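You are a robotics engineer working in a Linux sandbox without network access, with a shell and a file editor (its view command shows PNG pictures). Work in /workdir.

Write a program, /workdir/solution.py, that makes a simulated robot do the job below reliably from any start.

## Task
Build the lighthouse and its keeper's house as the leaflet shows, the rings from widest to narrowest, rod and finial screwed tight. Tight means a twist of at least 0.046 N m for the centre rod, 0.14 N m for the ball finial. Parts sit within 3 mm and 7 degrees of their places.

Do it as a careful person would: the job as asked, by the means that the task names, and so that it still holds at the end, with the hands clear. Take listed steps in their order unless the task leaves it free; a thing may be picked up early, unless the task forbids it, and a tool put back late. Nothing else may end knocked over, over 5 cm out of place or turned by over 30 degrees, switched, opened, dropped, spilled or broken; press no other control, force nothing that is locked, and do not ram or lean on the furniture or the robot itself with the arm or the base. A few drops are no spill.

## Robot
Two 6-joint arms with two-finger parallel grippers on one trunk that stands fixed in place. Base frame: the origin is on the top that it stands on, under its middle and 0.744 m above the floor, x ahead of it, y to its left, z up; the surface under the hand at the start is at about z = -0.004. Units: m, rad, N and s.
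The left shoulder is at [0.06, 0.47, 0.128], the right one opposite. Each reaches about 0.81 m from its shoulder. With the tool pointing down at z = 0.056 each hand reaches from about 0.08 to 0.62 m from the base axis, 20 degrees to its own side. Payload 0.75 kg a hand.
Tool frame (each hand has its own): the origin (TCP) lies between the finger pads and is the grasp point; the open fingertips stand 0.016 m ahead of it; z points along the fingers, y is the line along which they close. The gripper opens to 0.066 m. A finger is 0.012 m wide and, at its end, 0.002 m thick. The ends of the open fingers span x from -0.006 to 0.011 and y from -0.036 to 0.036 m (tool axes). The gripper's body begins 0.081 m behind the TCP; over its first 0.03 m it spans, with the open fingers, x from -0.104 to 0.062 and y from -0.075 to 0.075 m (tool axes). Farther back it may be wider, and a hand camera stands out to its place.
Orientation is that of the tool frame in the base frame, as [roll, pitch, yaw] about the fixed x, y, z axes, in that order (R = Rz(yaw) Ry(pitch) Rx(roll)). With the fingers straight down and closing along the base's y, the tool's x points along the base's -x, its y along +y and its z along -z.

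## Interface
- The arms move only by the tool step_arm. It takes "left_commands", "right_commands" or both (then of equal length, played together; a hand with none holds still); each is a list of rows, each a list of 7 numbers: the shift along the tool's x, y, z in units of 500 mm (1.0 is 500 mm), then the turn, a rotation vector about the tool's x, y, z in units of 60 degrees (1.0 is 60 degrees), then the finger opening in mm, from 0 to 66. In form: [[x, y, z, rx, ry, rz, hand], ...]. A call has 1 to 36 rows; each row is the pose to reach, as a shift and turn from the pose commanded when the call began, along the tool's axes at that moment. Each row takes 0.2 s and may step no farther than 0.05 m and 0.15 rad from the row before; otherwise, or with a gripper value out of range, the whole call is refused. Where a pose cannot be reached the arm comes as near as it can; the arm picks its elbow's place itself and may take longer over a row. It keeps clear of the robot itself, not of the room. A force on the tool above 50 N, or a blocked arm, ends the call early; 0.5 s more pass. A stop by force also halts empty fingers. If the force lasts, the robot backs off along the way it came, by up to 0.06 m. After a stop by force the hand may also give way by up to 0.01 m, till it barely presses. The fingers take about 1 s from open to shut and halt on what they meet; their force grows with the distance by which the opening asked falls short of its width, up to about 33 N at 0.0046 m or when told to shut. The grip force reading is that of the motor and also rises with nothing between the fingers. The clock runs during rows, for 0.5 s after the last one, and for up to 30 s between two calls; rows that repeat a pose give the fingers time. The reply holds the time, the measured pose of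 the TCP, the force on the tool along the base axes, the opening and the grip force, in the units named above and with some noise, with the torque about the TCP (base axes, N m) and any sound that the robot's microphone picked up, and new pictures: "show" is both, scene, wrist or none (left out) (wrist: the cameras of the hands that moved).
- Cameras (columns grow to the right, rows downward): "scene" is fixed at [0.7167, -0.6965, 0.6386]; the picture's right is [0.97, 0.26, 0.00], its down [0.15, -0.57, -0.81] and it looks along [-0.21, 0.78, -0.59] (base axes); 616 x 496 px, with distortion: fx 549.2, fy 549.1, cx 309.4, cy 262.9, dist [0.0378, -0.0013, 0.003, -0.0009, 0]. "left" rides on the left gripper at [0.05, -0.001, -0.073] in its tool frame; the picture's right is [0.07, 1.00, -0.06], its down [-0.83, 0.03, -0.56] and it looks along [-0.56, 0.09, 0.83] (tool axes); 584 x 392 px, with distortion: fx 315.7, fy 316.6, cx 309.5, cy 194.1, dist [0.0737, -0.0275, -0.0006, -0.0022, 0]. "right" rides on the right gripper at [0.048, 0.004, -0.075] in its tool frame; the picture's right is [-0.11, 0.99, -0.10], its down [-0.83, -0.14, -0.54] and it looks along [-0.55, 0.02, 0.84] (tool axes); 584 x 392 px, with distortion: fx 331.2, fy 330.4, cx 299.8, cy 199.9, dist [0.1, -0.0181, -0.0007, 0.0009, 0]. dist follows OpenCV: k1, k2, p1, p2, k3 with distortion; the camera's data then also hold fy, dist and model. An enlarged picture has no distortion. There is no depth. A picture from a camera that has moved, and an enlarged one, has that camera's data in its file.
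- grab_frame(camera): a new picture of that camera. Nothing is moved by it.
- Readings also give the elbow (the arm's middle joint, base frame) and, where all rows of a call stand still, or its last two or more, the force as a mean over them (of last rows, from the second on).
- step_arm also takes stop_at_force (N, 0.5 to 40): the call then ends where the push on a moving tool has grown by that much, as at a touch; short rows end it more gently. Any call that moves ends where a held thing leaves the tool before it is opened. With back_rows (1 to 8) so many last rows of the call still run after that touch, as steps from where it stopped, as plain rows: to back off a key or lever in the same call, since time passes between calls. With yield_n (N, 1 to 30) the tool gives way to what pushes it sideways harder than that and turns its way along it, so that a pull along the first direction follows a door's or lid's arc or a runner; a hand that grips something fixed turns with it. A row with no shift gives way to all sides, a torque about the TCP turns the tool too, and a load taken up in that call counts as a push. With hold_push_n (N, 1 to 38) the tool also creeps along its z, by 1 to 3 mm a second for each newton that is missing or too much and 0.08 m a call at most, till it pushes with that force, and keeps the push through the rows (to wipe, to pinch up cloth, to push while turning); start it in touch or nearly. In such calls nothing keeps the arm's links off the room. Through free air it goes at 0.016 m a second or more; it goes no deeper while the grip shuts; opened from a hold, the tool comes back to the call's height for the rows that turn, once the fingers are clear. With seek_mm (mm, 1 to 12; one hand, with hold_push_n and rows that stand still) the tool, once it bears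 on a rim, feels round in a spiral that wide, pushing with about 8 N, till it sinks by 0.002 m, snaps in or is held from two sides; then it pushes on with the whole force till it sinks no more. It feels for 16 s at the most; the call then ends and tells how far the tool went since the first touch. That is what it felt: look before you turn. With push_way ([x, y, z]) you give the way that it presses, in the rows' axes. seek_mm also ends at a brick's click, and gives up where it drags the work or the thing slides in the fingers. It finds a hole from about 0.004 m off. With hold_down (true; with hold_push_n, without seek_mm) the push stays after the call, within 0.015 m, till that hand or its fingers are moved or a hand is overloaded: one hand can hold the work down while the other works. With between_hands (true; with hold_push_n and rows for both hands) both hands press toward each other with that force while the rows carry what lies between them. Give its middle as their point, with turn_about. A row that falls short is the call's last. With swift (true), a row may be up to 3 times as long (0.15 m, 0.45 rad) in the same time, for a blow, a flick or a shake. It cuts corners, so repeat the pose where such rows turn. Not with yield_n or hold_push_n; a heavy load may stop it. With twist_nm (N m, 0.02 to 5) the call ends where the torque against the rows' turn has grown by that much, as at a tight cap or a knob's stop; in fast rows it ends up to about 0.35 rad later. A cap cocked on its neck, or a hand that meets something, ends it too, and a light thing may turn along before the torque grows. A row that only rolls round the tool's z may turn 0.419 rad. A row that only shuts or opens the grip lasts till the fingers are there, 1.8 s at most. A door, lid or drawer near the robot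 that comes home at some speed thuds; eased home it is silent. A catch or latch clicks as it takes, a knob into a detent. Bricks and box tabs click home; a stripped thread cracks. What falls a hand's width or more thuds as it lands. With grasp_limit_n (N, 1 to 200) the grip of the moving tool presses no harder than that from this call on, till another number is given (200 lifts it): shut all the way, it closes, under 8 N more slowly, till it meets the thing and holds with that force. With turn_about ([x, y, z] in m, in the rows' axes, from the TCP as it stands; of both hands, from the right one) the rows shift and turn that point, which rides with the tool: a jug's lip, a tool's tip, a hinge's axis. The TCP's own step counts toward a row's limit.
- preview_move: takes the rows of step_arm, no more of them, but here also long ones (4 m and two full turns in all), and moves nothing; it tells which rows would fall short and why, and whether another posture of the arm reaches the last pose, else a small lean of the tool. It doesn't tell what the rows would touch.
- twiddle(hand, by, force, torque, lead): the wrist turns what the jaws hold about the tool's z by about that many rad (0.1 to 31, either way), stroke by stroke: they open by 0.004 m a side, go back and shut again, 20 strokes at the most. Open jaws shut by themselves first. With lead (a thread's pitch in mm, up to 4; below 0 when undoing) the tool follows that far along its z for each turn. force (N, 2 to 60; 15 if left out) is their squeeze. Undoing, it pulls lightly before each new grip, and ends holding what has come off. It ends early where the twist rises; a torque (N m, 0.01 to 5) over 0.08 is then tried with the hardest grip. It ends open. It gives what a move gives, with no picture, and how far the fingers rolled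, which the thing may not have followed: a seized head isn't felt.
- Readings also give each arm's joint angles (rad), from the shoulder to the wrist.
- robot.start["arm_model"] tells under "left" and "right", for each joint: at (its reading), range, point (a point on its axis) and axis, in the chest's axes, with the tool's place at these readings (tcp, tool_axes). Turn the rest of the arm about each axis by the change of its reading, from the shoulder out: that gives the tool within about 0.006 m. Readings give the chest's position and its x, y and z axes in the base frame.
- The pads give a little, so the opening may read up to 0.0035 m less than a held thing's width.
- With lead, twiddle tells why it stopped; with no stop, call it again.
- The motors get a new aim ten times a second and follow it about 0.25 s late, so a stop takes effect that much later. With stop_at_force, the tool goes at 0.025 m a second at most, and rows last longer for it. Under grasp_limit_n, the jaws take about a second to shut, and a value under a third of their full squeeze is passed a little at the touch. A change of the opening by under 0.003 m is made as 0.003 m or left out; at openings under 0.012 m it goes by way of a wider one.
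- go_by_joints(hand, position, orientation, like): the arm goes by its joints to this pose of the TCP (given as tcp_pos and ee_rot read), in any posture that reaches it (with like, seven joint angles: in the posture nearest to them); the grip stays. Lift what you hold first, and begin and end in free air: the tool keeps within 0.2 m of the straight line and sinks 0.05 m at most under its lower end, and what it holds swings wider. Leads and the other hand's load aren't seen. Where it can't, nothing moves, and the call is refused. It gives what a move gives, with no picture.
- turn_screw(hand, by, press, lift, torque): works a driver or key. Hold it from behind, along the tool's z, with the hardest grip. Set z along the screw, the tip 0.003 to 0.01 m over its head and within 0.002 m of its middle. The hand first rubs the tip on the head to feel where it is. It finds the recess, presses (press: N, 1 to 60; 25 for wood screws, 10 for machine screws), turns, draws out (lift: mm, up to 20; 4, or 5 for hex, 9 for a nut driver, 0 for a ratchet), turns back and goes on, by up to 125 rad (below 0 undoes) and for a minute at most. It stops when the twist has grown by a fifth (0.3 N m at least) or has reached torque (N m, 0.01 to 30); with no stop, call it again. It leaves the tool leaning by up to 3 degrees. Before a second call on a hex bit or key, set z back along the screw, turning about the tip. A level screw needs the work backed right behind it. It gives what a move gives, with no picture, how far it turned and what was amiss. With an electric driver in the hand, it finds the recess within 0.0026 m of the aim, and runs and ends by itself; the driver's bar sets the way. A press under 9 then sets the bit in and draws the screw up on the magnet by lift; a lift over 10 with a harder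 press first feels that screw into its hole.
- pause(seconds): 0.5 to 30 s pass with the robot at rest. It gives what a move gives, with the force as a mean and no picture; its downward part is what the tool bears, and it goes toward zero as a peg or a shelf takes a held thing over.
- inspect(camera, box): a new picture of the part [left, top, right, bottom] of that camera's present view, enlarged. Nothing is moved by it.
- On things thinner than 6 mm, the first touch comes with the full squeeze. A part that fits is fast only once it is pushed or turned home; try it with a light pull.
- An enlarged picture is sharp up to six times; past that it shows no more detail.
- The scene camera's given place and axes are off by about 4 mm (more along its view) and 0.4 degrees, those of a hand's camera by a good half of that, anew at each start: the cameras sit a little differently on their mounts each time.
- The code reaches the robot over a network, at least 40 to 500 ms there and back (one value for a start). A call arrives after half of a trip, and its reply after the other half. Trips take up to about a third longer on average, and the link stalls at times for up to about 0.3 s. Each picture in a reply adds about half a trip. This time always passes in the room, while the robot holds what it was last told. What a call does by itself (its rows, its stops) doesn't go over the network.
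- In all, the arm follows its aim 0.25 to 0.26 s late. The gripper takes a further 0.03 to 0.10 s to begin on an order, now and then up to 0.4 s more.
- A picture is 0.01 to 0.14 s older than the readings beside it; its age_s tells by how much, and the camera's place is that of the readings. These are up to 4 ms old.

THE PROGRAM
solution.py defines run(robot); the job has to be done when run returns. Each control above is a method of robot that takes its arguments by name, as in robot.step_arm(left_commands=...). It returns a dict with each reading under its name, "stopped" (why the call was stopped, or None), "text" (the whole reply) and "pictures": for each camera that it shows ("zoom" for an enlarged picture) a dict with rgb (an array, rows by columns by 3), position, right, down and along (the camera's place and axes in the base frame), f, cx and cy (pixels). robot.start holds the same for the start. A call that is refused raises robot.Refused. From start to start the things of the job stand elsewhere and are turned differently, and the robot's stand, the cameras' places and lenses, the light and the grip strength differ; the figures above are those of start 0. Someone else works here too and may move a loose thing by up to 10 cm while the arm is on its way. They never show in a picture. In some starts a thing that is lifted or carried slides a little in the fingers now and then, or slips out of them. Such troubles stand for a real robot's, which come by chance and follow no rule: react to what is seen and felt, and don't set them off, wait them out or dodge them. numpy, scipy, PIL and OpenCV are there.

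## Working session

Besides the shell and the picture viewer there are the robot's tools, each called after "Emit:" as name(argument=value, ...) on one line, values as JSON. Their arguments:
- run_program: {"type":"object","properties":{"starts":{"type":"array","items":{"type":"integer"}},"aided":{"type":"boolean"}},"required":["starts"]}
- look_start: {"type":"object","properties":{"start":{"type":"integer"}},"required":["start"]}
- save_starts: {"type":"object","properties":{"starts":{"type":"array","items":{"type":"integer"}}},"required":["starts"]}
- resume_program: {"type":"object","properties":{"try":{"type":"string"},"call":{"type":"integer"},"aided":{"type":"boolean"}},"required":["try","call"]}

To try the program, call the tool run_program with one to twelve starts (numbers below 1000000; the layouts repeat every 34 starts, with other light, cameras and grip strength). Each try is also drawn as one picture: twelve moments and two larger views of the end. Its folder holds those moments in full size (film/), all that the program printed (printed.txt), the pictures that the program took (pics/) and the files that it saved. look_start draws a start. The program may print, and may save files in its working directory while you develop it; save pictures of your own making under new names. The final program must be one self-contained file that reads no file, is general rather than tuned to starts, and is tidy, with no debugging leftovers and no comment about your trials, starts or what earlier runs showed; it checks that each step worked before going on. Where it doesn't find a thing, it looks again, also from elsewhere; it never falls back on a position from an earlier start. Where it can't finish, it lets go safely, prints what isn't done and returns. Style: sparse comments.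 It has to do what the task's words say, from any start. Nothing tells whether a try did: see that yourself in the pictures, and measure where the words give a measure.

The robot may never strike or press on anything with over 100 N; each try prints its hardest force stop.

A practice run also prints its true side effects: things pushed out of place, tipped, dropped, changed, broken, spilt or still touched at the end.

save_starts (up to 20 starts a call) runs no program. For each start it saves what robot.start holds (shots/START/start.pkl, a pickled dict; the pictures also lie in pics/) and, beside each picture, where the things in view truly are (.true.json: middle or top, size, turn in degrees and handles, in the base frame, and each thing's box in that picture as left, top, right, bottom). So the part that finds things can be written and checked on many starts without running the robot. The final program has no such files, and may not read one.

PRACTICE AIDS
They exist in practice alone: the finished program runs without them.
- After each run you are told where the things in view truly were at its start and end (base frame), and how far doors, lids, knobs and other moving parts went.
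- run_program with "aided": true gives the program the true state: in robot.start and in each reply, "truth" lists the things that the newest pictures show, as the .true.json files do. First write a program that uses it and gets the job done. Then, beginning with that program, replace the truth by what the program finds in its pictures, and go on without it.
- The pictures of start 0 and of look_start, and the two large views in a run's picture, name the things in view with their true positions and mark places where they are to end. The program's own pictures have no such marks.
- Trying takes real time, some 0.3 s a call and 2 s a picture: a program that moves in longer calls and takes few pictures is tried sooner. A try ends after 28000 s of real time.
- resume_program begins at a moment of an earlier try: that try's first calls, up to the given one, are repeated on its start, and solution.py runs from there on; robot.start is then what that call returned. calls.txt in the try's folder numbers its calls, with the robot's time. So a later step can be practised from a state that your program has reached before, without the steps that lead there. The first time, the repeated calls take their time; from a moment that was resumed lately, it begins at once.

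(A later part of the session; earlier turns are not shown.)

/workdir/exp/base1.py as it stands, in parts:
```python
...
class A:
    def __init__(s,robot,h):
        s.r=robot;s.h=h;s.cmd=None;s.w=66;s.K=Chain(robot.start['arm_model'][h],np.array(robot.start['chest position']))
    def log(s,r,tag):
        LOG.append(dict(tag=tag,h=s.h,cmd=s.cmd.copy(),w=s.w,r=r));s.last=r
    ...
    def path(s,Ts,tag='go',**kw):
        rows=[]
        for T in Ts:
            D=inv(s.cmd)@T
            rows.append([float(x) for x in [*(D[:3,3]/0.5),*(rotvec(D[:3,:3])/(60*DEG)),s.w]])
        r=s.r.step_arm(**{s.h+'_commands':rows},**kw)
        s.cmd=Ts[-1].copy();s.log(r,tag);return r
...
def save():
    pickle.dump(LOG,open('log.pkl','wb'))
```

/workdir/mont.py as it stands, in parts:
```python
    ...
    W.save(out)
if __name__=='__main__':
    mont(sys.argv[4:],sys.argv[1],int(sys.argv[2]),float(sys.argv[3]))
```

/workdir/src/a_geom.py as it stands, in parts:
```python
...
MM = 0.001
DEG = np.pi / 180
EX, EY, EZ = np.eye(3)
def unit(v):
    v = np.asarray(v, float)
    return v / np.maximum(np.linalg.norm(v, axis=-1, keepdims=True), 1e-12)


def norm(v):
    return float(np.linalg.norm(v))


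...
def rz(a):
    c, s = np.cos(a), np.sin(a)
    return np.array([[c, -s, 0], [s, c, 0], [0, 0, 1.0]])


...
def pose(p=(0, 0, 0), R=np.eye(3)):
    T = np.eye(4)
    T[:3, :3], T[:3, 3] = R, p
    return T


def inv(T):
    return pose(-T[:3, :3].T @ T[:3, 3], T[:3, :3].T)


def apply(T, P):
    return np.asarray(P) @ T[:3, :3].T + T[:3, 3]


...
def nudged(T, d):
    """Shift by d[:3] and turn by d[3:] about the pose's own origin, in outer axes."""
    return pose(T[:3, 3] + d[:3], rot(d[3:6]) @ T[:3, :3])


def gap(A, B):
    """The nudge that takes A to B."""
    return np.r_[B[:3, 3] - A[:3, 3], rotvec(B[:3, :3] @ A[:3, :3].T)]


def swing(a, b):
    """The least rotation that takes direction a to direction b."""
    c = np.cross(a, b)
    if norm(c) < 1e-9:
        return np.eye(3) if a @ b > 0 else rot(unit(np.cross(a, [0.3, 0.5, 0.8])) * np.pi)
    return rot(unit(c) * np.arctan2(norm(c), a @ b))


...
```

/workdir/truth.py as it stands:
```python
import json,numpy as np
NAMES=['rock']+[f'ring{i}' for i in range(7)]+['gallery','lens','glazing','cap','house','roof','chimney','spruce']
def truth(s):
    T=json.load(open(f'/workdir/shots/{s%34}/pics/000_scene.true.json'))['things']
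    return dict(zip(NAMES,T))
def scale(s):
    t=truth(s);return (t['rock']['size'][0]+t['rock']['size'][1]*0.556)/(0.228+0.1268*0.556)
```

```bash
cd /workdir; cat > src/b_shape.py <<'EOF'


class Shape:
    """The edges and convex blocks of a part, in mm of the kit's drawing, origin under its middle."""

    def __init__(self):
        self.rims, self.flanks, self.lines, self.blocks, self.corners = [], [], [], [], np.zeros((0, 3))

    def block(self, points):
        hull = ConvexHull(points)
        self.blocks.append(np.unique(hull.equations.round(5), axis=0))
        self.corners = np.vstack([self.corners, points[hull.vertices]])

    def turned(self, profile, at=(0, 0), smooth=False, solid=True):
        """A convex turned piece from (radius, height) pairs, bottom first."""
        p = np.array(profile, float)
        step = np.diff(np.vstack([[0, p[0, 1]], p, [0, p[-1, 1]]]), axis=0)
        normal = unit(np.c_[step[:, 1], -step[:, 0]])
        self.rims += [(*at, *p[k], *normal[k], *normal[k + 1], smooth) for k in range(len(p))]
        self.flanks += [(*at, *p[k], *p[k + 1]) for k in range(len(p) - 1)]
        a = np.arange(16) * np.pi / 8
        points = np.vstack([np.c_[at[0] + r * np.cos(a), at[1] + r * np.sin(a), np.full(16, z)] for r, z in p])
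        if solid:
            self.block(points)
        else:
            self.corners = np.vstack([self.corners, points])
        return self

    def circle(self, radius, z, facing):
        """A circle on a face that looks up (1) or down (-1), or a wire (0)."""
        self.rims.append((0, 0, radius, z, 0, facing or 1, 0, facing or -1, False))
        return self

    def bore(self, radius, top):
        return self.circle(radius, top, 1).circle(radius, 0, -1)

    def faceted(self, points):
        points = np.array(points, float)
        hull = ConvexHull(points)
        for k, corners in enumerate(hull.simplices):
            for m, other in enumerate(hull.neighbors[k]):
                a, b = hull.equations[k, :3], hull.equations[other, :3]
                if other > k and a @ b < 0.99:
                    self.lines.append((*points[np.delete(corners, m)], a, b))
        self.block(points)
        return self

    def patch(self, points, normal):
        points = np.array(points, float)
        self.lines += [(a, b, normal, normal) for a, b in zip(points, np.roll(points, 1, 0))]
        return self

    def edges(self, eye, spacing):
        """Points and tangents of the edges that face the eye, and whether each is an outline."""
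        out = []
        for x, y, r, z, ar, az, br, bz, smooth in self.rims:
            n = int(np.clip(2 * np.pi * r / spacing, 10, 90))
            a = (np.arange(n) + 0.5) * 2 * np.pi / n
            radial = np.c_[np.cos(a), np.sin(a), np.zeros(n)]
            P = radial * r + (x, y, z)
            sight = unit(eye - P)
            across = (sight * radial).sum(1)
            first, second = across * ar + sight[:, 2] * az > 0, across * br + sight[:, 2] * bz > 0
            keep = (first ^ second) if smooth else (first | second)
            out.append((P[keep], np.cross(EZ, radial[keep]), (first ^ second)[keep]))
        for x, y, r0, z0, r1, z1 in self.flanks:
            e = eye - (x, y, z0)
            c = (r0 + (r1 - r0) / (z1 - z0) * e[2]) / max(np.hypot(e[0], e[1]), 1e-6)
            if abs(c) < 1:
                for a in np.arctan2(e[1], e[0]) + np.arccos(c) * np.array([1, -1]):
                    radial = np.array([np.cos(a), np.sin(a), 0])
                    out.append(along(radial * r0 + (x, y, z0), radial * r1 + (x, y, z1), spacing, True))
        for A, B, a, b in self.lines:
            first, second = (eye - A) @ a > 0, (eye - A) @ b > 0
            if first or second:
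                out.append(along(A, B, spacing, first != second))
        return [np.concatenate(part) for part in zip(*out)]

    def hides(self, eye, P, grow):
        """Which of the points lie behind this shape, seen from the eye."""
        hidden = np.zeros(len(P), bool)
        for planes in self.blocks:
            start = planes[:, :3] @ eye + planes[:, 3] - grow
            rate = (P - eye) @ planes[:, :3].T
            t = -start / np.where(np.abs(rate) < 1e-9, 1e-9, rate)
            hidden |= np.where(rate < 0, t, 0).max(1).clip(0) < np.where(rate >= 0, t, 1).min(1).clip(None, 1)
        return hidden


def along(A, B, spacing, outline):
    n = int(np.clip(round(norm(B - A) / spacing), 1, 80))
    return A + np.outer((np.arange(n) + 0.5) / n, B - A), np.tile(unit(B - A), (n, 1)), np.full(n, outline)


def box(x, y, z):
    return list(itertools.product(x, y, z))
EOF
cat > src/c_view.py <<'EOF'


class Thing:
    """A shape at a pose; scale is metres per drawing mm."""

    def __init__(self, name, shape, T, scale):
        self.name, self.shape, self.T, self.scale = name, shape, T, scale

    def at(self, T):
        return Thing(self.name, self.shape, T, self.scale)

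    def local(self, P):
        return apply(inv(self.T), P) / self.scale

    def point(self, P):
        return apply(self.T, np.asarray(P, float) * self.scale)

    def hides(self, eye, P, grow):
        return self.shape.hides(self.local(eye), self.local(P), grow)


class View:
    """An undistorted picture with its camera's pose."""

    def __init__(self, picture, T=None):
        self.T = camera_pose(picture) if T is None else T
        self.f, self.centre = picture['f'], np.array([picture['cx'], picture['cy']])
        self.rgb = np.asarray(picture['rgb'], np.uint8)
        self.size = np.array(self.rgb.shape[1::-1])
        self.screens = []
        self.fields = {}

    def project(self, P):
        X = apply(inv(self.T), P)
        return X[..., :2] / np.maximum(X[..., 2:], 1e-3) * self.f + self.centre

    def ray(self, uv):
        d = (np.asarray(uv, float) - self.centre) / self.f
        return np.concatenate([d, np.ones(d.shape[:-1] + (1,))], -1) @ self.T[:3, :3].T

    def on_level(self, uv, z):
        d = self.ray(uv)
        return self.T[:3, 3] + d * (z - self.T[2, 3]) / np.minimum(d[..., 2:], -1e-3)

    def inside(self, uv, border=0):
        return ((uv >= border) & (uv <= self.size - 1 - border)).all(-1)

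    def pixels(self, uv):
        flat = np.asarray(uv, np.float32).reshape(len(uv), -1, 2)
        got = cv2.remap(self.rgb, flat[..., 0] - PIXEL_MIDDLE, flat[..., 1] - PIXEL_MIDDLE, cv2.INTER_LINEAR,
                        borderMode=cv2.BORDER_REPLICATE)
        return got.reshape(np.shape(uv)[:-1] + (3,)).astype(np.float32)

    def outline(self, thing, others=(), spacing=7.0):
        """The visible edge points of a thing (its own axes), their pixels and normals."""
        eye = self.T[:3, 3]
        depth = max(norm(thing.T[:3, 3] - eye), 0.06)
        P, t, rim = thing.shape.edges(thing.local(eye), spacing * depth / self.f / thing.scale)
        X = thing.point(P)
        uv = self.project(X)
        d = self.project(thing.point(P + 0.05 * t)) - uv
        keep = self.inside(uv, 4) & (np.linalg.norm(d, axis=1) > 0.01 * thing.scale * self.f / depth)
        keep &= (X - eye) @ self.T[:3, 2] > 0.02
        keep[keep] = ~thing.hides(eye, X[keep], -0.25)
        for other in others:
            if other is not thing and other.name != thing.name and keep.any():
                keep[keep] = ~other.hides(eye, X[keep] + unit(eye - X[keep]) * 3 * MM, 0.7)
        for screen in self.screens:
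            keep[keep] = ~screen.hides(np.zeros(3), apply(inv(self.T), X[keep]), 0.0)
        return P[keep], uv[keep], unit(d[keep])[:, ::-1] * (1, -1), rim[keep]

    def edge_hits(self, uv, normal, reach):
        """For each point the offsets of the best colour edges along its normal, and their worth."""
        steps = np.arange(-reach - 3, reach + 4)
        side = normal[:, ::-1] * (1, -1)
        line = uv[:, None] + steps[None, :, None] * normal[:, None]
        profile = sum(self.pixels(line + k * side[:, None]) for k in (-2, -1, 0, 1, 2)) / 5
        profile = np.sqrt(profile + 12) * 22
        slope = (2 * (profile[:, 3:-1] - profile[:, 1:-3]) + profile[:, 4:] - profile[:, :-4]) / 8
        g = np.linalg.norm(slope, axis=2)
        a, b, c = g[:, :-2], g[:, 1:-1], g[:, 2:]
        peak = np.where((b > a) & (b >= c) & self.inside(line[:, 3:-3], 2), b, 0)
        offset = steps[3:-3] + 0.5 * (a - c) / np.minimum(a - 2 * b + c, -1e-6)
        best = np.argsort(-peak, axis=1)[:, :5]
        strength = np.take_along_axis(peak, best, 1)
        worth = strength ** 3 / (strength ** 3 + 7.0 ** 3) * np.sqrt(strength / (strength[:, :1] + 1e-6))
        return np.take_along_axis(offset, best, 1).clip(-reach - 1, reach + 1), worth

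    def field(self, shrink):
        """Edge direction (as a doubled angle) and sureness at each pixel of the shrunken picture."""
        if shrink not in self.fields:
            small = cv2.resize(self.rgb, None, fx=1 / shrink, fy=1 / shrink, interpolation=cv2.INTER_AREA)
            small = cv2.GaussianBlur(np.sqrt(small.astype(np.float32) + 12) * 22, (0, 0), 0.6)
            gx, gy = (cv2.Sobel(small, cv2.CV_32F, k, 1 - k, scale=1 / 8) for k in (1, 0))
            xx, xy, yy = (gx * gx).sum(2), (gx * gy).sum(2), (gy * gy).sum(2)
            self.fields[shrink] = cv2.GaussianBlur(np.dstack([xx - yy, 2 * xy]) / (xx + yy + 50)[..., None],
                                                   (0, 0), 0.7)
        return self.fields[shrink]

    def match(self, uv, normal, reach, shrink):
        """How well an outline fits at each shift within reach, as a map with no shift in its middle."""
        field, n = self.field(shrink), int(np.ceil(reach / shrink))
        cell = np.floor((uv + 0.5 - PIXEL_MIDDLE) / shrink).astype(int)
        low, high = cell.min(0), cell.max(0)
        pattern = np.zeros((*(high - low + 1)[::-1], 2), np.float32)
        doubled = np.c_[normal[:, 0] ** 2 - normal[:, 1] ** 2, 2 * normal[:, 0] * normal[:, 1]]
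        np.add.at(pattern, tuple((cell - low).T[::-1]), doubled / len(uv))
        shift = np.float32([[1, 0, n - low[0]], [0, 1, n - low[1]]])
        window = cv2.warpAffine(field, shift, tuple(int(v) for v in high - low + 1 + 2 * n), flags=cv2.INTER_NEAREST)
        return cv2.matchTemplate(window, pattern, cv2.TM_CCORR)

    def best_shift(self, uv, normal, reach):
        shrink = 2 if reach < 40 else 3
        score = self.match(uv, normal, reach, shrink)
        n = len(score) // 2
        grid = np.arange(-n, n + 1) / n
        score = score * (1 - 0.15 * (grid[:, None] ** 2 + grid ** 2))
        return (np.array(np.unravel_index(score.argmax(), score.shape))[::-1] - n) * shrink


PIXEL_MIDDLE = 0.5


def camera_pose(picture):
    axes = np.column_stack([picture['right'], picture['down'], picture['along']])
    return pose(picture['position'], Rotation.from_matrix(axes).as_matrix())


def spread(shift, turn):
    """The information matrix of a pose known to so many mm and degrees."""
    return np.diag(1 / np.r_[np.ones(3) * shift * MM, np.ones(3) * turn * DEG] ** 2)


def fit(pairs, free, others=(), reaches=(12, 5), priors=None):
    """Move the free views and things till the things' edges lie on the pictures' edges.

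    free maps each to the information matrix of its prior pose. Gives the share of edge points
    that were met and their number for each (view, thing) pair, and the poses' covariance."""
    nodes = list(free)
    priors = priors or {node: node.T for node in nodes}
    size = 6 * len(nodes)
    for reach in reaches:
        tracks = []
        for view, thing in pairs:
            P, uv, normal, _ = view.outline(thing, others)
            hits = view.edge_hits(uv, normal, reach) if len(P) else (np.zeros((0, 1)),) * 2
            tracks.append((P, uv, normal, *hits))
        for blur in np.geomspace(reach / 2, max(reach / 6, 0.9), 5):
            H, b, shares = np.zeros((size, size)), np.zeros(size), []
            for k, node in enumerate(nodes):
                H[6 * k:6 * k + 6, 6 * k:6 * k + 6] = free[node]
                b[6 * k:6 * k + 6] = free[node] @ gap(node.T, priors[node])
            for (view, thing), (P, uv, normal, offset, worth) in zip(pairs, tracks):
                X = thing.point(P)
                now = view.project(X)
                miss = offset - ((now - uv) * normal).sum(1)[:, None]
                like = worth * np.exp(-0.5 * (miss / blur) ** 2)
                total = like.sum(1)
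                pixel = (X - view.T[:3, 3]) @ view.T[:3, 2] / view.f
                weight = total / (total + 0.15) / (1 + blur ** 2 + (0.2 * MM / pixel) ** 2) * min(1, 60 / (len(P) + 1))
                slope = np.c_[normal, -(normal * (now - view.centre)).sum(1) / view.f] / pixel[:, None]
                slope = slope @ view.T[:3, :3].T
                J = np.zeros((len(P), size))
                for node, sign in ((thing, 1), (view, -1)):
                    if node in free:
                        k = 6 * nodes.index(node)
                        J[:, k:k + 6] = sign * np.c_[slope, np.cross(X - node.T[:3, 3], slope)]
                H += J.T @ (J * weight[:, None])
                b += J.T @ (weight * (like * miss).sum(1) / (total + 1e-9))
                near = worth * (np.abs(miss) < 1.2 + 0.15 * MM / pixel[:, None])
                shares.append((float(np.minimum(1, 1.5 * near.max(1)).mean()) if len(P) else 0.0, len(P)))
            for node, d in zip(nodes, np.linalg.solve(H, b).reshape(-1, 6)):
                node.T = nudged(node.T, d)
    return shares, np.linalg.inv(H)


def slide_onto(view, things, reach, others=()):
    """The turn about the eye that best lays the things' outlines on the picture."""
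    seen = [view.outline(thing, others, 5.0) for thing in things]
    uv, normal = np.vstack([s[1] for s in seen]), np.vstack([s[2] for s in seen])
    if len(uv) < 8:
        return np.eye(4)
    middle = uv.mean(0)
    R = swing(unit(view.ray(middle)), unit(view.ray(middle + view.best_shift(uv, normal, reach))))
    return pose(view.T[:3, 3] - R @ view.T[:3, 3], R)
EOF
cat > dev.py <<'EOF'
import glob,json,pickle,sys,os,time
for _f in sorted(glob.glob('/workdir/src/[a-z]_*.py')): exec(compile(open(_f).read(),_f,'exec'))
from truth import truth,NAMES,scale as _scale
from PIL import Image
np.set_printoptions(precision=2,suppress=True,linewidth=200)
def kscale(s): return _scale(s)*0.9625*MM
def load(f):
    p=json.load(open(f[:-4]+'.json'));p['rgb']=np.array(Image.open(f).convert('RGB'));return p
def draw(view,things,k=1,others=(),crop=False,text='',spacing=7.0):
    im=cv2.resize(view.rgb,None,fx=k,fy=k,interpolation=cv2.INTER_CUBIC);U=[]
    for t in things:
        P,uv,n,rim=view.outline(t,others,spacing);U.append(uv)
        for p,r in zip(uv,rim): cv2.circle(im,(int((p[0]*k-0.5)*16),int((p[1]*k-0.5)*16)),14,(255,0,255) if r else (0,255,0),-1,cv2.LINE_AA,4)
    U=np.vstack(U) if U else []
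    if crop and len(U):
        c=(U.min(0)+U.max(0))/2*k;w=(U.max(0)-U.min(0)).max()*k/2+10*k
        M=np.float32([[crop/2/w,0,(w-c[0])*crop/2/w],[0,crop/2/w,(w-c[1])*crop/2/w]])
        im=cv2.warpAffine(view.rgb,np.float32([[M[0,0]*k,0,M[0,2]+M[0,0]*k/2-0.5],[0,M[0,0]*k,M[1,2]+M[0,0]*k/2-0.5]]),(crop,crop),flags=cv2.INTER_CUBIC)
        for t in things:
            P,uv,n,rim=view.outline(t,others,spacing)
            for p,r in zip(uv*k@M[:,:2].T+M[:,2]-0.5,rim): cv2.circle(im,(int(p[0]*16),int(p[1]*16)),16,(255,0,255) if r else (0,255,0),-1,cv2.LINE_AA,4)
    cv2.putText(im,text,(2,12),0,0.42,(0,0,0),3);cv2.putText(im,text,(2,12),0,0.42,(255,255,255),1)
    return im
def sheet(ims,out,cols):
    w=max(i.shape[1] for i in ims);h=max(i.shape[0] for i in ims)
    W=np.zeros((h*((len(ims)+cols-1)//cols),w*min(cols,len(ims)),3),np.uint8)
    for k,i in enumerate(ims): W[(k//cols)*h:(k//cols)*h+i.shape[0],(k%cols)*w:(k%cols)*w+i.shape[1]]=i
    Image.fromarray(W).save(out)
EOF
cat > models.py <<'EOF'
from dev import *
PAR=dict(
 ring=dict(rb=29,rt=27.4,h=24,hole=6.7),
 gallery=dict(r=28,floor=4,rr=27.4,top=17.5,mid=11,boss=13,bh=8,hole=6.7),
 lens=dict(r=11.1,r0=9.6,z0=1.9,z1=19.1,h=21,hole=6.7),
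 glazing=dict(r=17.5,z0=0.3,z1=29.7,ri=14.5),
 cap=dict(r=22,z=6,rt=10.5,h=18,hole=6.7),
 finial=dict(r0=7.5,r1=10,r2=11,r3=11,r4=9.5,r5=6.5,r6=2.5,z1=3.5,z2=8,z3=17,z4=22,z5=25.5,h=27),
 chimney=dict(r=7,z=17.5,rt=8.2,h=21,hole=4.8),
 spruce=dict(r0=16,r1=16,z1=8,r2=10,z2=24,r3=12.5,r4=6.5,z4=40,r5=8.5,r6=0.6,h=60),
 house=dict(x=26,y=20,h=32,px=14,pr=3,ph=8),
 roof=dict(x=28,y=25,z=6,yt=7,h=21,pr=3,ph=8),
 rod=dict(r=6,l=217,c=1.5,sr=2.9,sl=12),
 rock=dict(h=18,b=1.5,tx=-86,ty=28,ax=-43,bx=-15,hy=-14,sx=59,sy=-2,pr=3,ph=8,sr=2.9,sl=12,
   **{f'{a}{i}':v/0.9625 for i,p in enumerate([(-103.5,46.2),(-109,-21.1),(-81.7,-52.5),(-6.8,-63),(80.3,-57.4),(116.9,-19.6),(110.9,29.7),(62.9,58.7),(-43.9,60.5)]) for a,v in zip('xy',p)}),
)
if os.path.exists('/workdir/par.json'):
    for k,v in json.load(open('/workdir/par.json')).items(): PAR[k].update({a:b for a,b in v.items() if a in PAR[k]})
class O:
    def __init__(s,d): s.__dict__.update(d)
def peg(S,at,z,r,h): return S.turned([(r,z),(r,z+h-0.9),(r-0.9,z+h)],at,True)
def make(name,d=None):
    kind=name.rstrip('0123456789');p=O(d or PAR[kind]);S=Shape()
    if kind=='ring':
        i=int(name[4]);return S.turned([(p.rb-1.6*i,0),(p.rt-1.6*i,p.h)]).bore(p.hole,p.h)
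    if kind=='gallery':
        return S.turned([(p.r,0),(p.r,p.floor)]).turned([(p.boss,p.floor),(p.boss,p.bh)]).bore(p.hole,p.bh).circle(p.rr,p.top,0)
    if kind=='lens': return S.turned([(p.r0,0),(p.r,p.z0),(p.r,p.z1),(p.r0,p.h)],smooth=True).bore(p.hole,p.h)
    if kind=='glazing': return S.turned([(p.r,p.z0),(p.r,p.z1)],solid=False)
    if kind=='cap': return S.turned([(p.r,0),(p.r,p.z),(p.rt,p.h)]).bore(p.hole,p.h)
    if kind=='finial': return S.turned([(p.r0,0),(p.r1,p.z1),(p.r2,p.z2),(p.r3,p.z3),(p.r4,p.z4),(p.r5,p.z5),(p.r6,p.h)],smooth=True)
    if kind=='chimney': return S.turned([(p.r,0),(p.r,p.z)]).turned([(p.rt,p.z),(p.rt,p.h)]).circle(p.hole,p.h,1)
    if kind=='spruce': return S.turned([(p.r0,0),(p.r1,p.z1),(p.r2,p.z2)],smooth=True).turned([(p.r3,p.z2),(p.r4,p.z4)]).turned([(p.r5,p.z4),(p.r6,p.h)])
    if kind=='house':
        S.faceted(box((-p.x,p.x),(-p.y,p.y),(0,p.h)))
        for x in (-p.px,p.px): peg(S,(x,0),p.h,p.pr,p.ph)
        return S
    if kind=='roof':
        S.faceted(box((-p.x,p.x),(-p.y,p.y),(0,p.z))+box((-p.x,p.x),(-p.yt,p.yt),(p.h,)))
        return peg(S,(0,0),p.h,p.pr,p.ph)
    if kind=='rod':
        S.turned([(p.r,0),(p.r,p.l-p.c),(p.r-p.c,p.l)],smooth=True);return peg(S,(0,0),p.l,p.sr,p.sl)
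    if kind=='rock':
        V=np.array([(p.__dict__[f'x{i}'],p.__dict__[f'y{i}']) for i in range(9)])
        S.faceted([(*v,z) for v in V for z in (0,p.h)])
        for at in ((p.tx,p.ty),(p.ax,p.hy),(p.bx,p.hy)): peg(S,at,p.h,p.pr,p.ph)
        return peg(S,(p.sx,p.sy),p.h,p.sr,p.sl)
EOF
cat > /tmp/t.py <<'EOF'
import sys;sys.path.insert(0,'/workdir')
from models import *
ims=[];OBS=[]
def start_pose(t,k): 
    return pose([*t['centre'][:2],t['foot_top_z'][0]],rz(t['yaw']*DEG))
for s in (34,38,46):
    L=pickle.load(open(f'runs/007_start{s}/log.pkl','rb'));files=sorted(glob.glob(f'runs/007_start{s}/pics/*zoom.png'))[4:]
    T=truth(s);k=kscale(s)
    for f in files:
        v=View(load(f))
        n=min(T,key=lambda n:norm(v.project(np.array(T[n]['centre']))-v.size/2))
        t=Thing(n,make(n),start_pose(T[n],k),k)
        t.T=slide_onto(v,[t],50)@t.T
        sh,C=fit([(v,t)],{t:spread(4,6 if T[n]['tilt'] else 0.5)},reaches=(12,6,4))
        OBS.append((f,n,t.T,k,v.T))
        if n.startswith('ring') and len(ims)%4: continue
        ims.append(draw(v,[t],crop=300,text='%s %.2f'%(n,sh[0][0]),spacing=4))
pickle.dump(OBS,open('obs_scene.pkl','wb'))
sheet(ims[:30],'v/a.png',6)
EOF
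python3 /tmp/t.py
```

```text
(no output)
```

View /workdir/v/a.png

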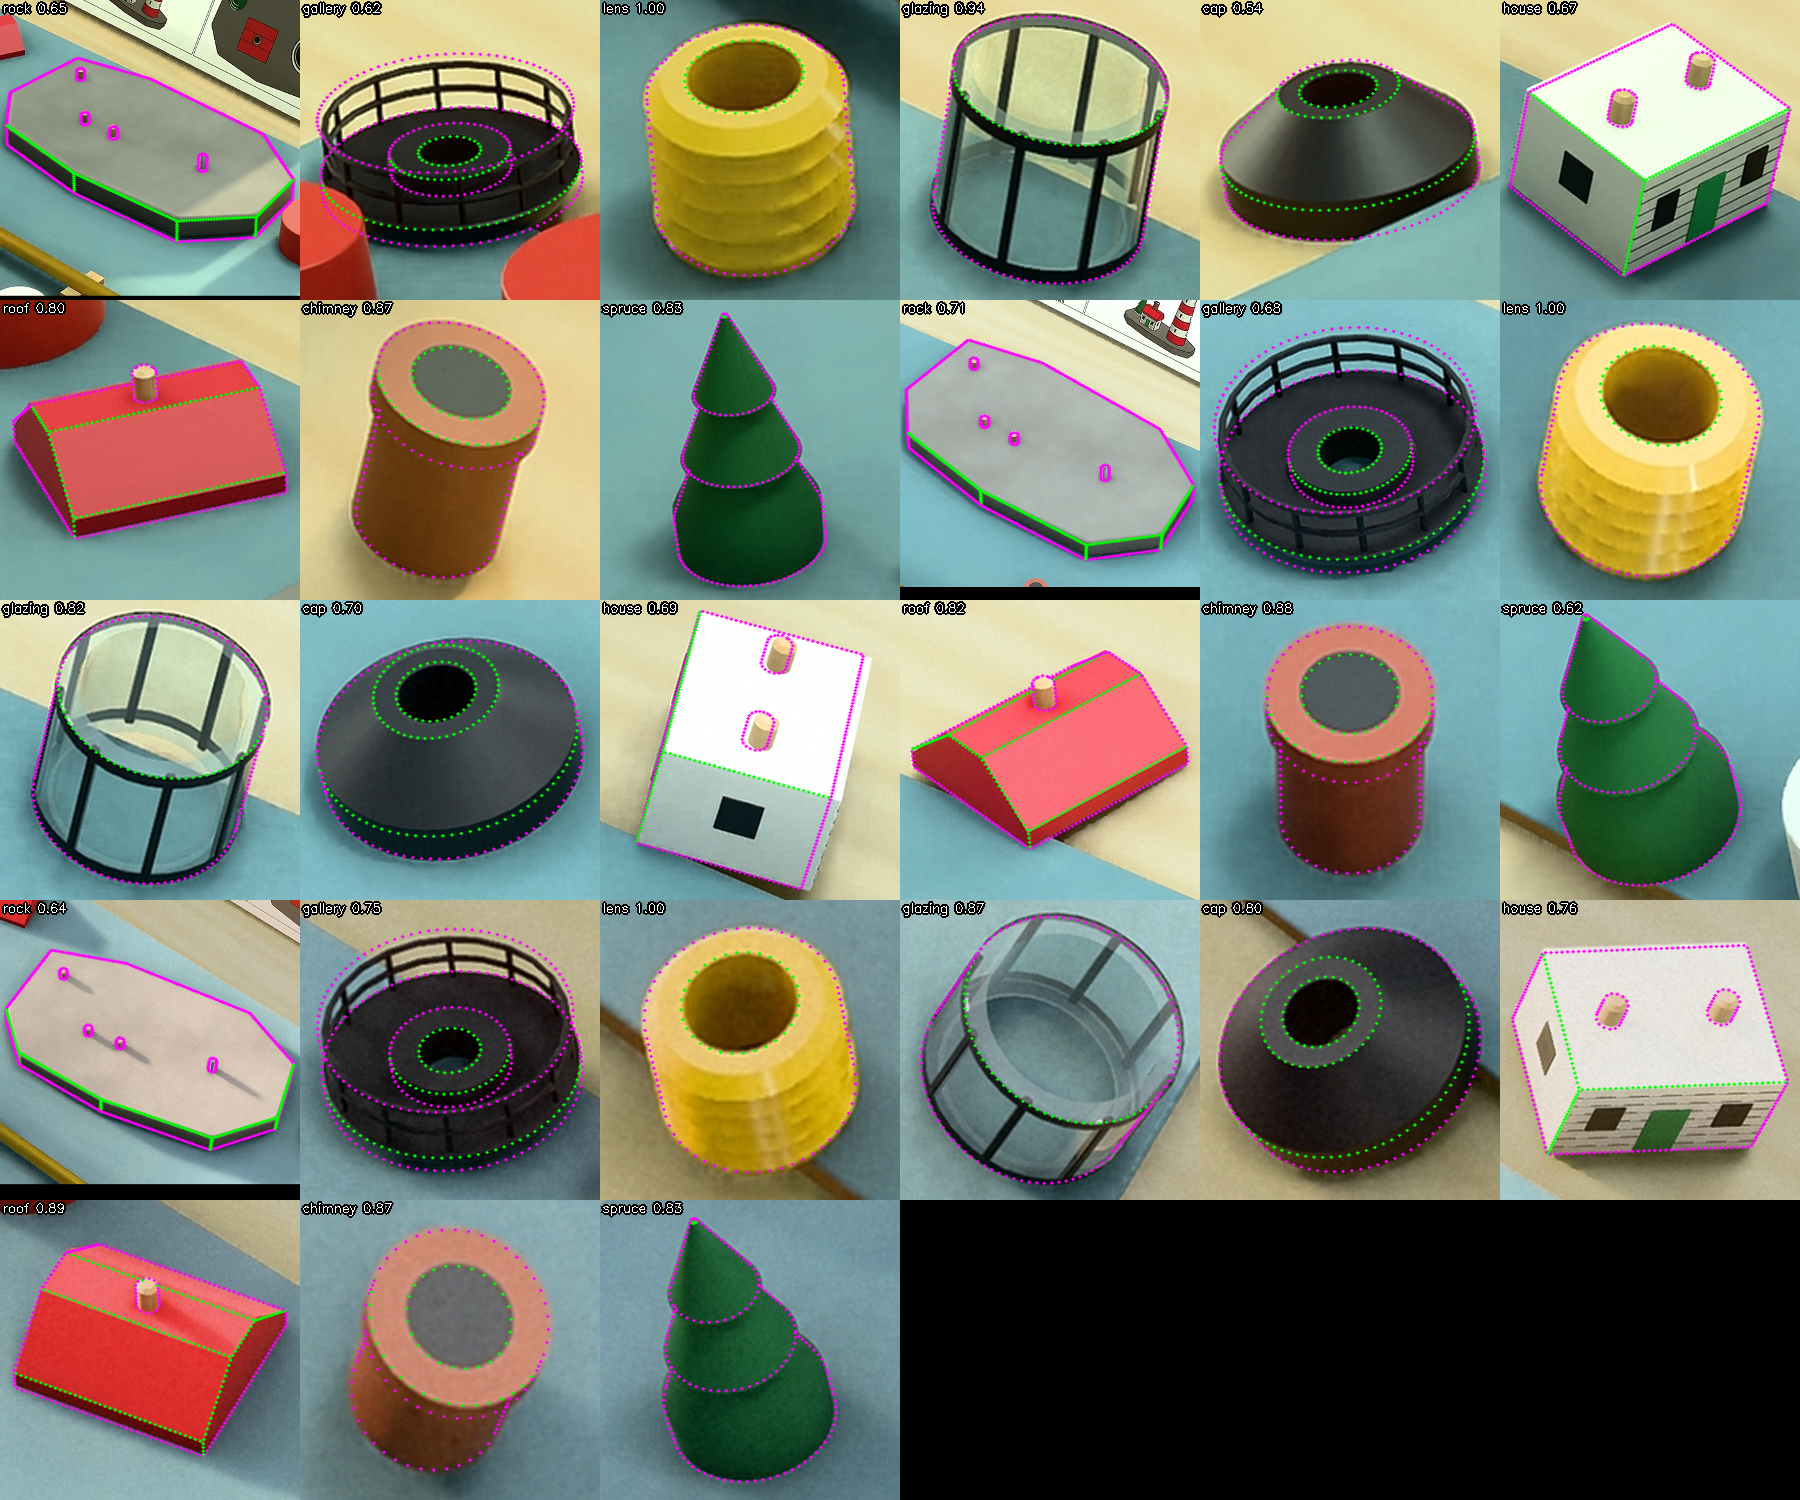

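```bash
cd /workdir; python3 - <<'EOF'
s=open('src/b_shape.py').read()
s=s.replace("""        self.rims, self.flanks, self.lines, self.blocks, self.corners = [], [], [], [], np.zeros((0, 3))
""","""        self.rims, self.flanks, self.wires, self.lines, self.blocks = [], [], [], [], []
        self.corners = np.zeros((0, 3))
""")
s=s.replace("""    def bore(self""","""    def wire(self, radius, z, half):
        self.wires.append((radius, z, half))
        return self

    def bore(self""")
s=s.replace("or a wire (0)","or seen from all sides (0)")
s=s.replace("""        for x, y, r0, z0, r1, z1 in self.flanks:""","""        for r, z, half in self.wires:
            n = int(np.clip(np.pi * r / spacing, 10, 60))
            a = (np.arange(n) + 0.5) * 2 * np.pi / n
            P, t = np.c_[r * np.cos(a), r * np.sin(a), np.full(n, z)], np.c_[-np.sin(a), np.cos(a), np.zeros(n)]
            out += [(P + side * unit(np.cross(t, eye - P)), t, np.zeros(n, bool)) for side in (half, -half)]
        for x, y, r0, z0, r1, z1 in self.flanks:""")
open('src/b_shape.py','w').write(s)
s=open('models.py').read()
s=s.replace("rr=27.4,top=17.5,mid=11,","rr=26.5,top=17,mid=11.5,w=0.6,").replace(".circle(p.rr,p.top,0)",".wire(p.rr,p.top,p.w).wire(p.rr,p.mid,p.w)")
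s=s.replace("glazing=dict(r=17.5,z0=0.3,z1=29.7,ri=14.5)","glazing=dict(r=17.4,z0=0.01,za=2,zb=28,z1=30)").replace("solid=False)","solid=False).circle(p.r,p.za,0).circle(p.r,p.zb,0).circle(p.r,p.z0,0)")
s=s.replace("px=14,pr=3,ph=8)","px=14,pr=3,ph=8,wy=5.5,w0=13,w1=23,dx=5,dz=22,f0=11,f1=20)").replace("""        for x in (-p.px,p.px): peg(""","""        for sg in (1,-1):
            S.patch([(sg*p.x,-p.wy,p.w0),(sg*p.x,p.wy,p.w0),(sg*p.x,p.wy,p.w1),(sg*p.x,-p.wy,p.w1)],sg*EX)
            S.patch([(sg*p.f0,-p.y,p.w0),(sg*p.f1,-p.y,p.w0),(sg*p.f1,-p.y,p.w1),(sg*p.f0,-p.y,p.w1)],-EY)
        S.patch([(-p.dx,-p.y,0.01),(p.dx,-p.y,0.01),(p.dx,-p.y,p.dz),(-p.dx,-p.y,p.dz)],-EY)
        for x in (-p.px,p.px): peg(""")
s=s.replace("house=dict(x=26,y=20,","house=dict(x=26,y=20.6,")
open('models.py','w').write(s)
EOF
cat > /tmp/t2.py <<'EOF'
import sys;sys.path.insert(0,'/workdir')
from models import *
L=pickle.load(open('runs/005_start2/log.pkl','rb'));files=sorted(glob.glob('runs/005_start2/pics/*zoom.png'))
tags=[e['tag'][5:] for e in L if e['tag'].startswith('zoom')]
T=truth(2);k=kscale(2)
W={n:pose([*t['centre'][:2],t['foot_top_z'][0]],rz(t['yaw']*DEG)) for n,t in T.items()}
W['finial']=pose([0.636,0.174,0.005])
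a,b=np.array([0.5537,-0.0115,0.02]),np.array([0.5262,-0.2246,0.02]);W['rod']=pose(a,swing(EZ,unit(b-a)))
OBS=[];ims=[]
mp={t['name']:n for n,t in T.items()};mp.update(finial='finial',rodtop='rod',rodfoot='rod',stud='rock',peg='rock')
SH={n:make(n) for n in W}
for f,tag in zip(files,tags):
    v=View(load(f));n=mp[tag]
    if tag=='tower ring': n=min([m for m in W if m.startswith('ring')],key=lambda m:norm(W[m][:3,3]-v.T[:3,3]))
    t=Thing(n,SH[n],W[n],k)
    t.T=slide_onto(v,[t],130)@t.T
    sh,C=fit([(v,t)],{t:spread(8,4)},reaches=(24,12,6,4))
    OBS.append((f,n,t.T,k,v.T))
    ims.append(draw(v,[t],crop=260,text='%s %.2f'%(n,sh[0][0]),spacing=6))
for f,n in (('010','rod'),('009','rock'),('013','finial'),('013','lens'),('011','gallery'),('011','glazing'),('011','house'),('010','chimney')):
    f=f'runs/003_start2/pics/{f}_zoom.png';v=View(load(f));t=Thing(n,SH[n],W[n],k)
    t.T=slide_onto(v,[t],30)@t.T
    sh,C=fit([(v,t)],{t:spread(4,0.5)},reaches=(12,6,4));OBS.append((f,n,t.T,k,v.T))
    ims.append(draw(v,[t],crop=260,text='%s %.2f'%(n,sh[0][0]),spacing=6))
pickle.dump(OBS,open('obs_hand.pkl','wb'))
sheet(ims,'v/a.png',7)
EOF
python3 /tmp/t2.py
```

```text
(no output)
```

View /workdir/v/a.png

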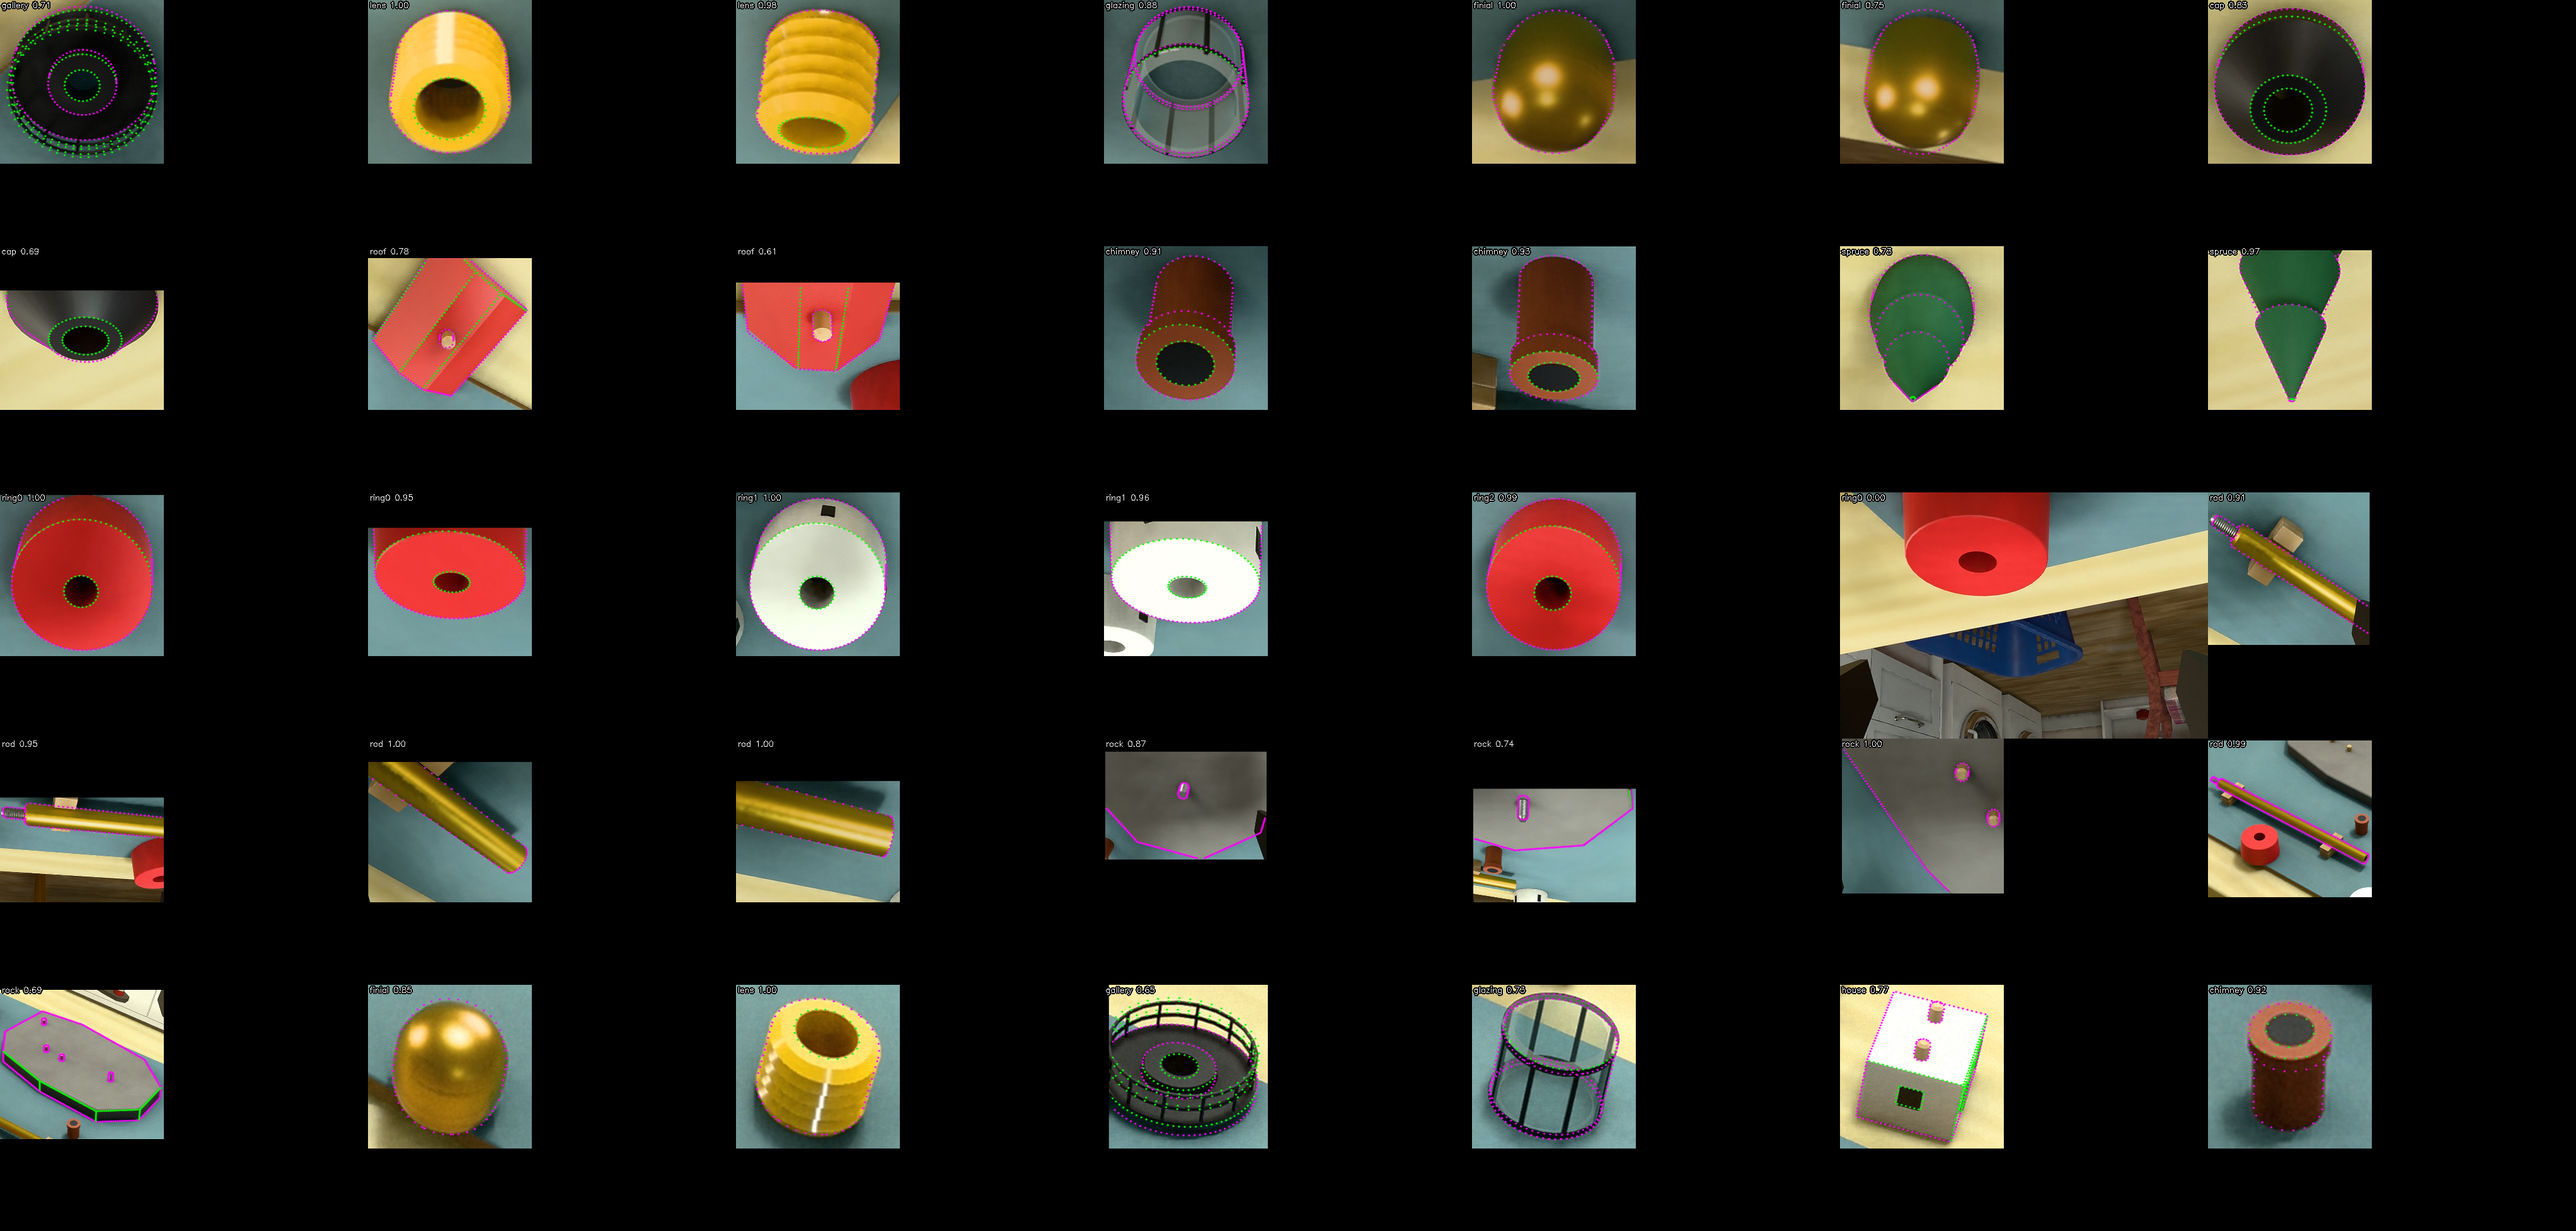

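```bash
cd /workdir; cat > calib.py <<'EOF'
from models import *
from scipy.spatial import cKDTree
FIX=dict(ring=['rb'],gallery=['r'],lens=['h'],glazing=['z1','z0'],cap=['r','h'],house=['x'],roof=['x'],spruce=['h'],chimney=['h'],rod=[],finial=[],rock=[])
def calibrate(kind,obs,reaches=(10,8,6,5,4,4),sig=1.0,hold=()):
    d=dict(PAR[kind]);keys=[k for k in d if k not in FIX[kind] and k not in hold];d0=dict(d)
    items=[]
    for f,n,T,k,Tv in obs:
        v=View(load(f),Tv);t=Thing(n,make(n,d),T,k)
        far=norm(T[:3,3]-Tv[:3,3])>0.5
        items.append((v,t,spread(4,1.0) if far else spread(6,3),T.copy()))
    for reach in reaches:
        m=len(keys);H=np.eye(m)/sig**2;b=np.array([d0[k]-d[k] for k in keys])/sig**2;shs=[];rms=[]
        names={t.name for v,t,_,_ in items}
        S0={n:make(n,d) for n in names};SP={n:[make(n,{**d,k:d[k]+0.03}) for k in keys] for n in names}
        for v,t,I,T0 in items:
            t.shape=S0[t.name]
            sh,_=fit([(v,t)],{t:I},reaches=(reach,),priors={t:T0});shs.append(sh[0][0])
            P,uv,nr,_=v.outline(t,(),4.0)
            if len(P)<10: continue
            off,worth=v.edge_hits(uv,nr,reach);blur=max(reach/3,1.0)
            like=worth*np.exp(-0.5*(off/blur)**2);tot=like.sum(1);r=(like*off).sum(1)/(tot+1e-9)
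            X=t.point(P);pix=(X-v.T[:3,3])@v.T[:3,2]/v.f
            w=tot/(tot+0.15)/(1+(0.1*MM/pix)**2)*0.5
            rms.append(np.sqrt((w*(r*pix*1000)**2).sum()/w.sum()))
            sl=(np.c_[nr,-(nr*(uv-v.centre)).sum(1)/v.f]/pix[:,None])@v.T[:3,:3].T
            Jp=np.c_[sl,np.cross(X-t.T[:3,3],sl)];Js=np.zeros((len(P),m))
            for j,S in enumerate(SP[t.name]):
                t2=Thing(t.name,S,t.T,t.scale);P2,uv2,n2,_=v.outline(t2,(),4.0)
                dist,i=cKDTree(P2).query(P);Js[:,j]=np.where(dist<0.2,((uv2[i]-uv)*nr).sum(1)/0.03,0)
            A=Jp.T@(Jp*w[:,None])+I;B=Jp.T@(Js*w[:,None]);g=Jp.T@(w*r)+I@gap(t.T,T0)
            H+=Js.T@(Js*w[:,None])-B.T@np.linalg.solve(A,B);b+=Js.T@(w*r)-B.T@np.linalg.solve(A,g)
        step=np.linalg.solve(H,b)
        for k,s in zip(keys,step): d[k]+=float(np.clip(s,-0.8,0.8))
    sd=np.sqrt(np.diag(np.linalg.inv(H)))
    print(kind,len(obs),' '.join('%s=%.2f(%.2f)'%(k,d[k],s) for k,s in zip(keys,sd)),'share %.2f rms %.2f mm'%(np.mean(shs),np.mean(rms)))
    PAR[kind]=d;json.dump(PAR,open('/workdir/par.json','w'))
    return items
if __name__=='__main__':
    OBS=pickle.load(open('obs_scene.pkl','rb'))+[o for o in pickle.load(open('obs_hand.pkl','rb')) if '103_' not in o[0]]
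    ims=[]
    for kind in sys.argv[1:]:
        it=calibrate(kind,[o for o in OBS if o[1].rstrip('0123456789')==kind])
        ims+=[draw(v,[t],crop=300,spacing=6) for v,t,_,_ in it[-3:]]
    sheet(ims,'v/a.png',6)
EOF
time python3 calib.py ring gallery lens glazing cap finial chimney spruce house roof rod rock
```

```text
ring 15 rt=27.43(0.03) h=23.35(0.08) hole=6.46(0.02) share 0.98 rms 0.11 mm
gallery 5 floor=5.22(0.09) rr=26.60(0.03) top=17.34(0.09) mid=11.75(0.09) w=0.10(0.02) boss=12.92(0.03) bh=9.66(0.09) hole=6.47(0.05) share 0.84 rms 0.21 mm
lens 6 r=11.36(0.04) r0=9.84(0.07) z0=2.65(0.15) z1=18.80(0.13) hole=6.42(0.04) share 1.00 rms 0.08 mm
glazing 5 r=17.64(0.03) za=2.75(0.06) zb=30.01(0.06) share 0.92 rms 0.15 mm
cap 5 z=7.86(0.07) rt=10.48(0.03) hole=6.49(0.04) share 0.95 rms 0.09 mm
finial 3 r0=6.68(0.25) r1=9.99(0.13) r2=11.10(0.09) r3=11.11(0.10) r4=9.45(0.17) r5=5.68(0.78) r6=2.50(1.00) z1=4.30(0.34) z2=8.82(0.46) z3=17.18(0.37) z4=21.59(0.24) z5=24.55(0.61) h=27.00(1.00) share 0.97 rms 0.09 mm
chimney 6 r=7.37(0.03) z=16.87(0.09) rt=8.42(0.04) hole=4.88(0.04) share 0.93 rms 0.09 mm
spruce 5 r0=15.45(0.08) r1=15.92(0.07) z1=10.44(0.29) r2=10.35(0.29) z2=23.77(0.12) r3=12.91(0.05) r4=6.10(0.16) z4=39.75(0.11) r5=8.93(0.04) r6=0.59(0.06) share 0.93 rms 0.10 mm
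house 4 y=21.01(0.03) h=31.39(0.09) px=14.00(0.06) pr=2.84(0.04) ph=7.97(0.12) wy=4.95(0.06) w0=11.47(0.11) w1=22.49(0.12) dx=5.10(0.08) dz=20.68(0.21) f0=11.95(0.11) f1=20.09(0.11) share 0.95 rms 0.12 mm
roof 5 y=25.00(0.04) z=4.88(0.09) yt=8.00(0.03) h=20.97(0.09) pr=2.99(0.05) ph=7.70(0.17) share 0.93 rms 0.08 mm
rod 5 r=5.79(0.04) l=217.13(0.90) c=1.73(0.17) sr=2.62(0.06) sl=11.19(0.16) share 0.97 rms 0.07 mm
rock 7 h=15.74(0.10) b=1.50(1.00) tx=-85.53(0.38) ty=28.42(0.41) ax=-44.38(0.32) bx=-16.70(0.31) hy=-12.48(0.32) sx=59.59(0.33) sy=-1.67(0.35) pr=2.80(0.04) ph=8.22(0.19) sr=2.54(0.04) sl=11.59(0.20) x0=-107.03(0.45) y0=47.65(0.46) x1=-112.97(0.38) y1=-21.17(0.45) x2=-84.57(0.38) y2=-55.99(0.38) x3=-7.10(0.40) y3=-65.76(0.34) x4=83.67(0.40) y4=-57.98(0.40) x5=121.45(0.37) y5=-21.17(0.44) x6=115.93(0.35) y6=31.27(0.42) x7=64.90(0.44) y7=60.37(0.38) x8=-44.87(0.70) y8=61.72(0.38) share 0.91 rms 0.21 mm
real	0m9.844s
user	0m9.926s
sys	0m0.096s
```

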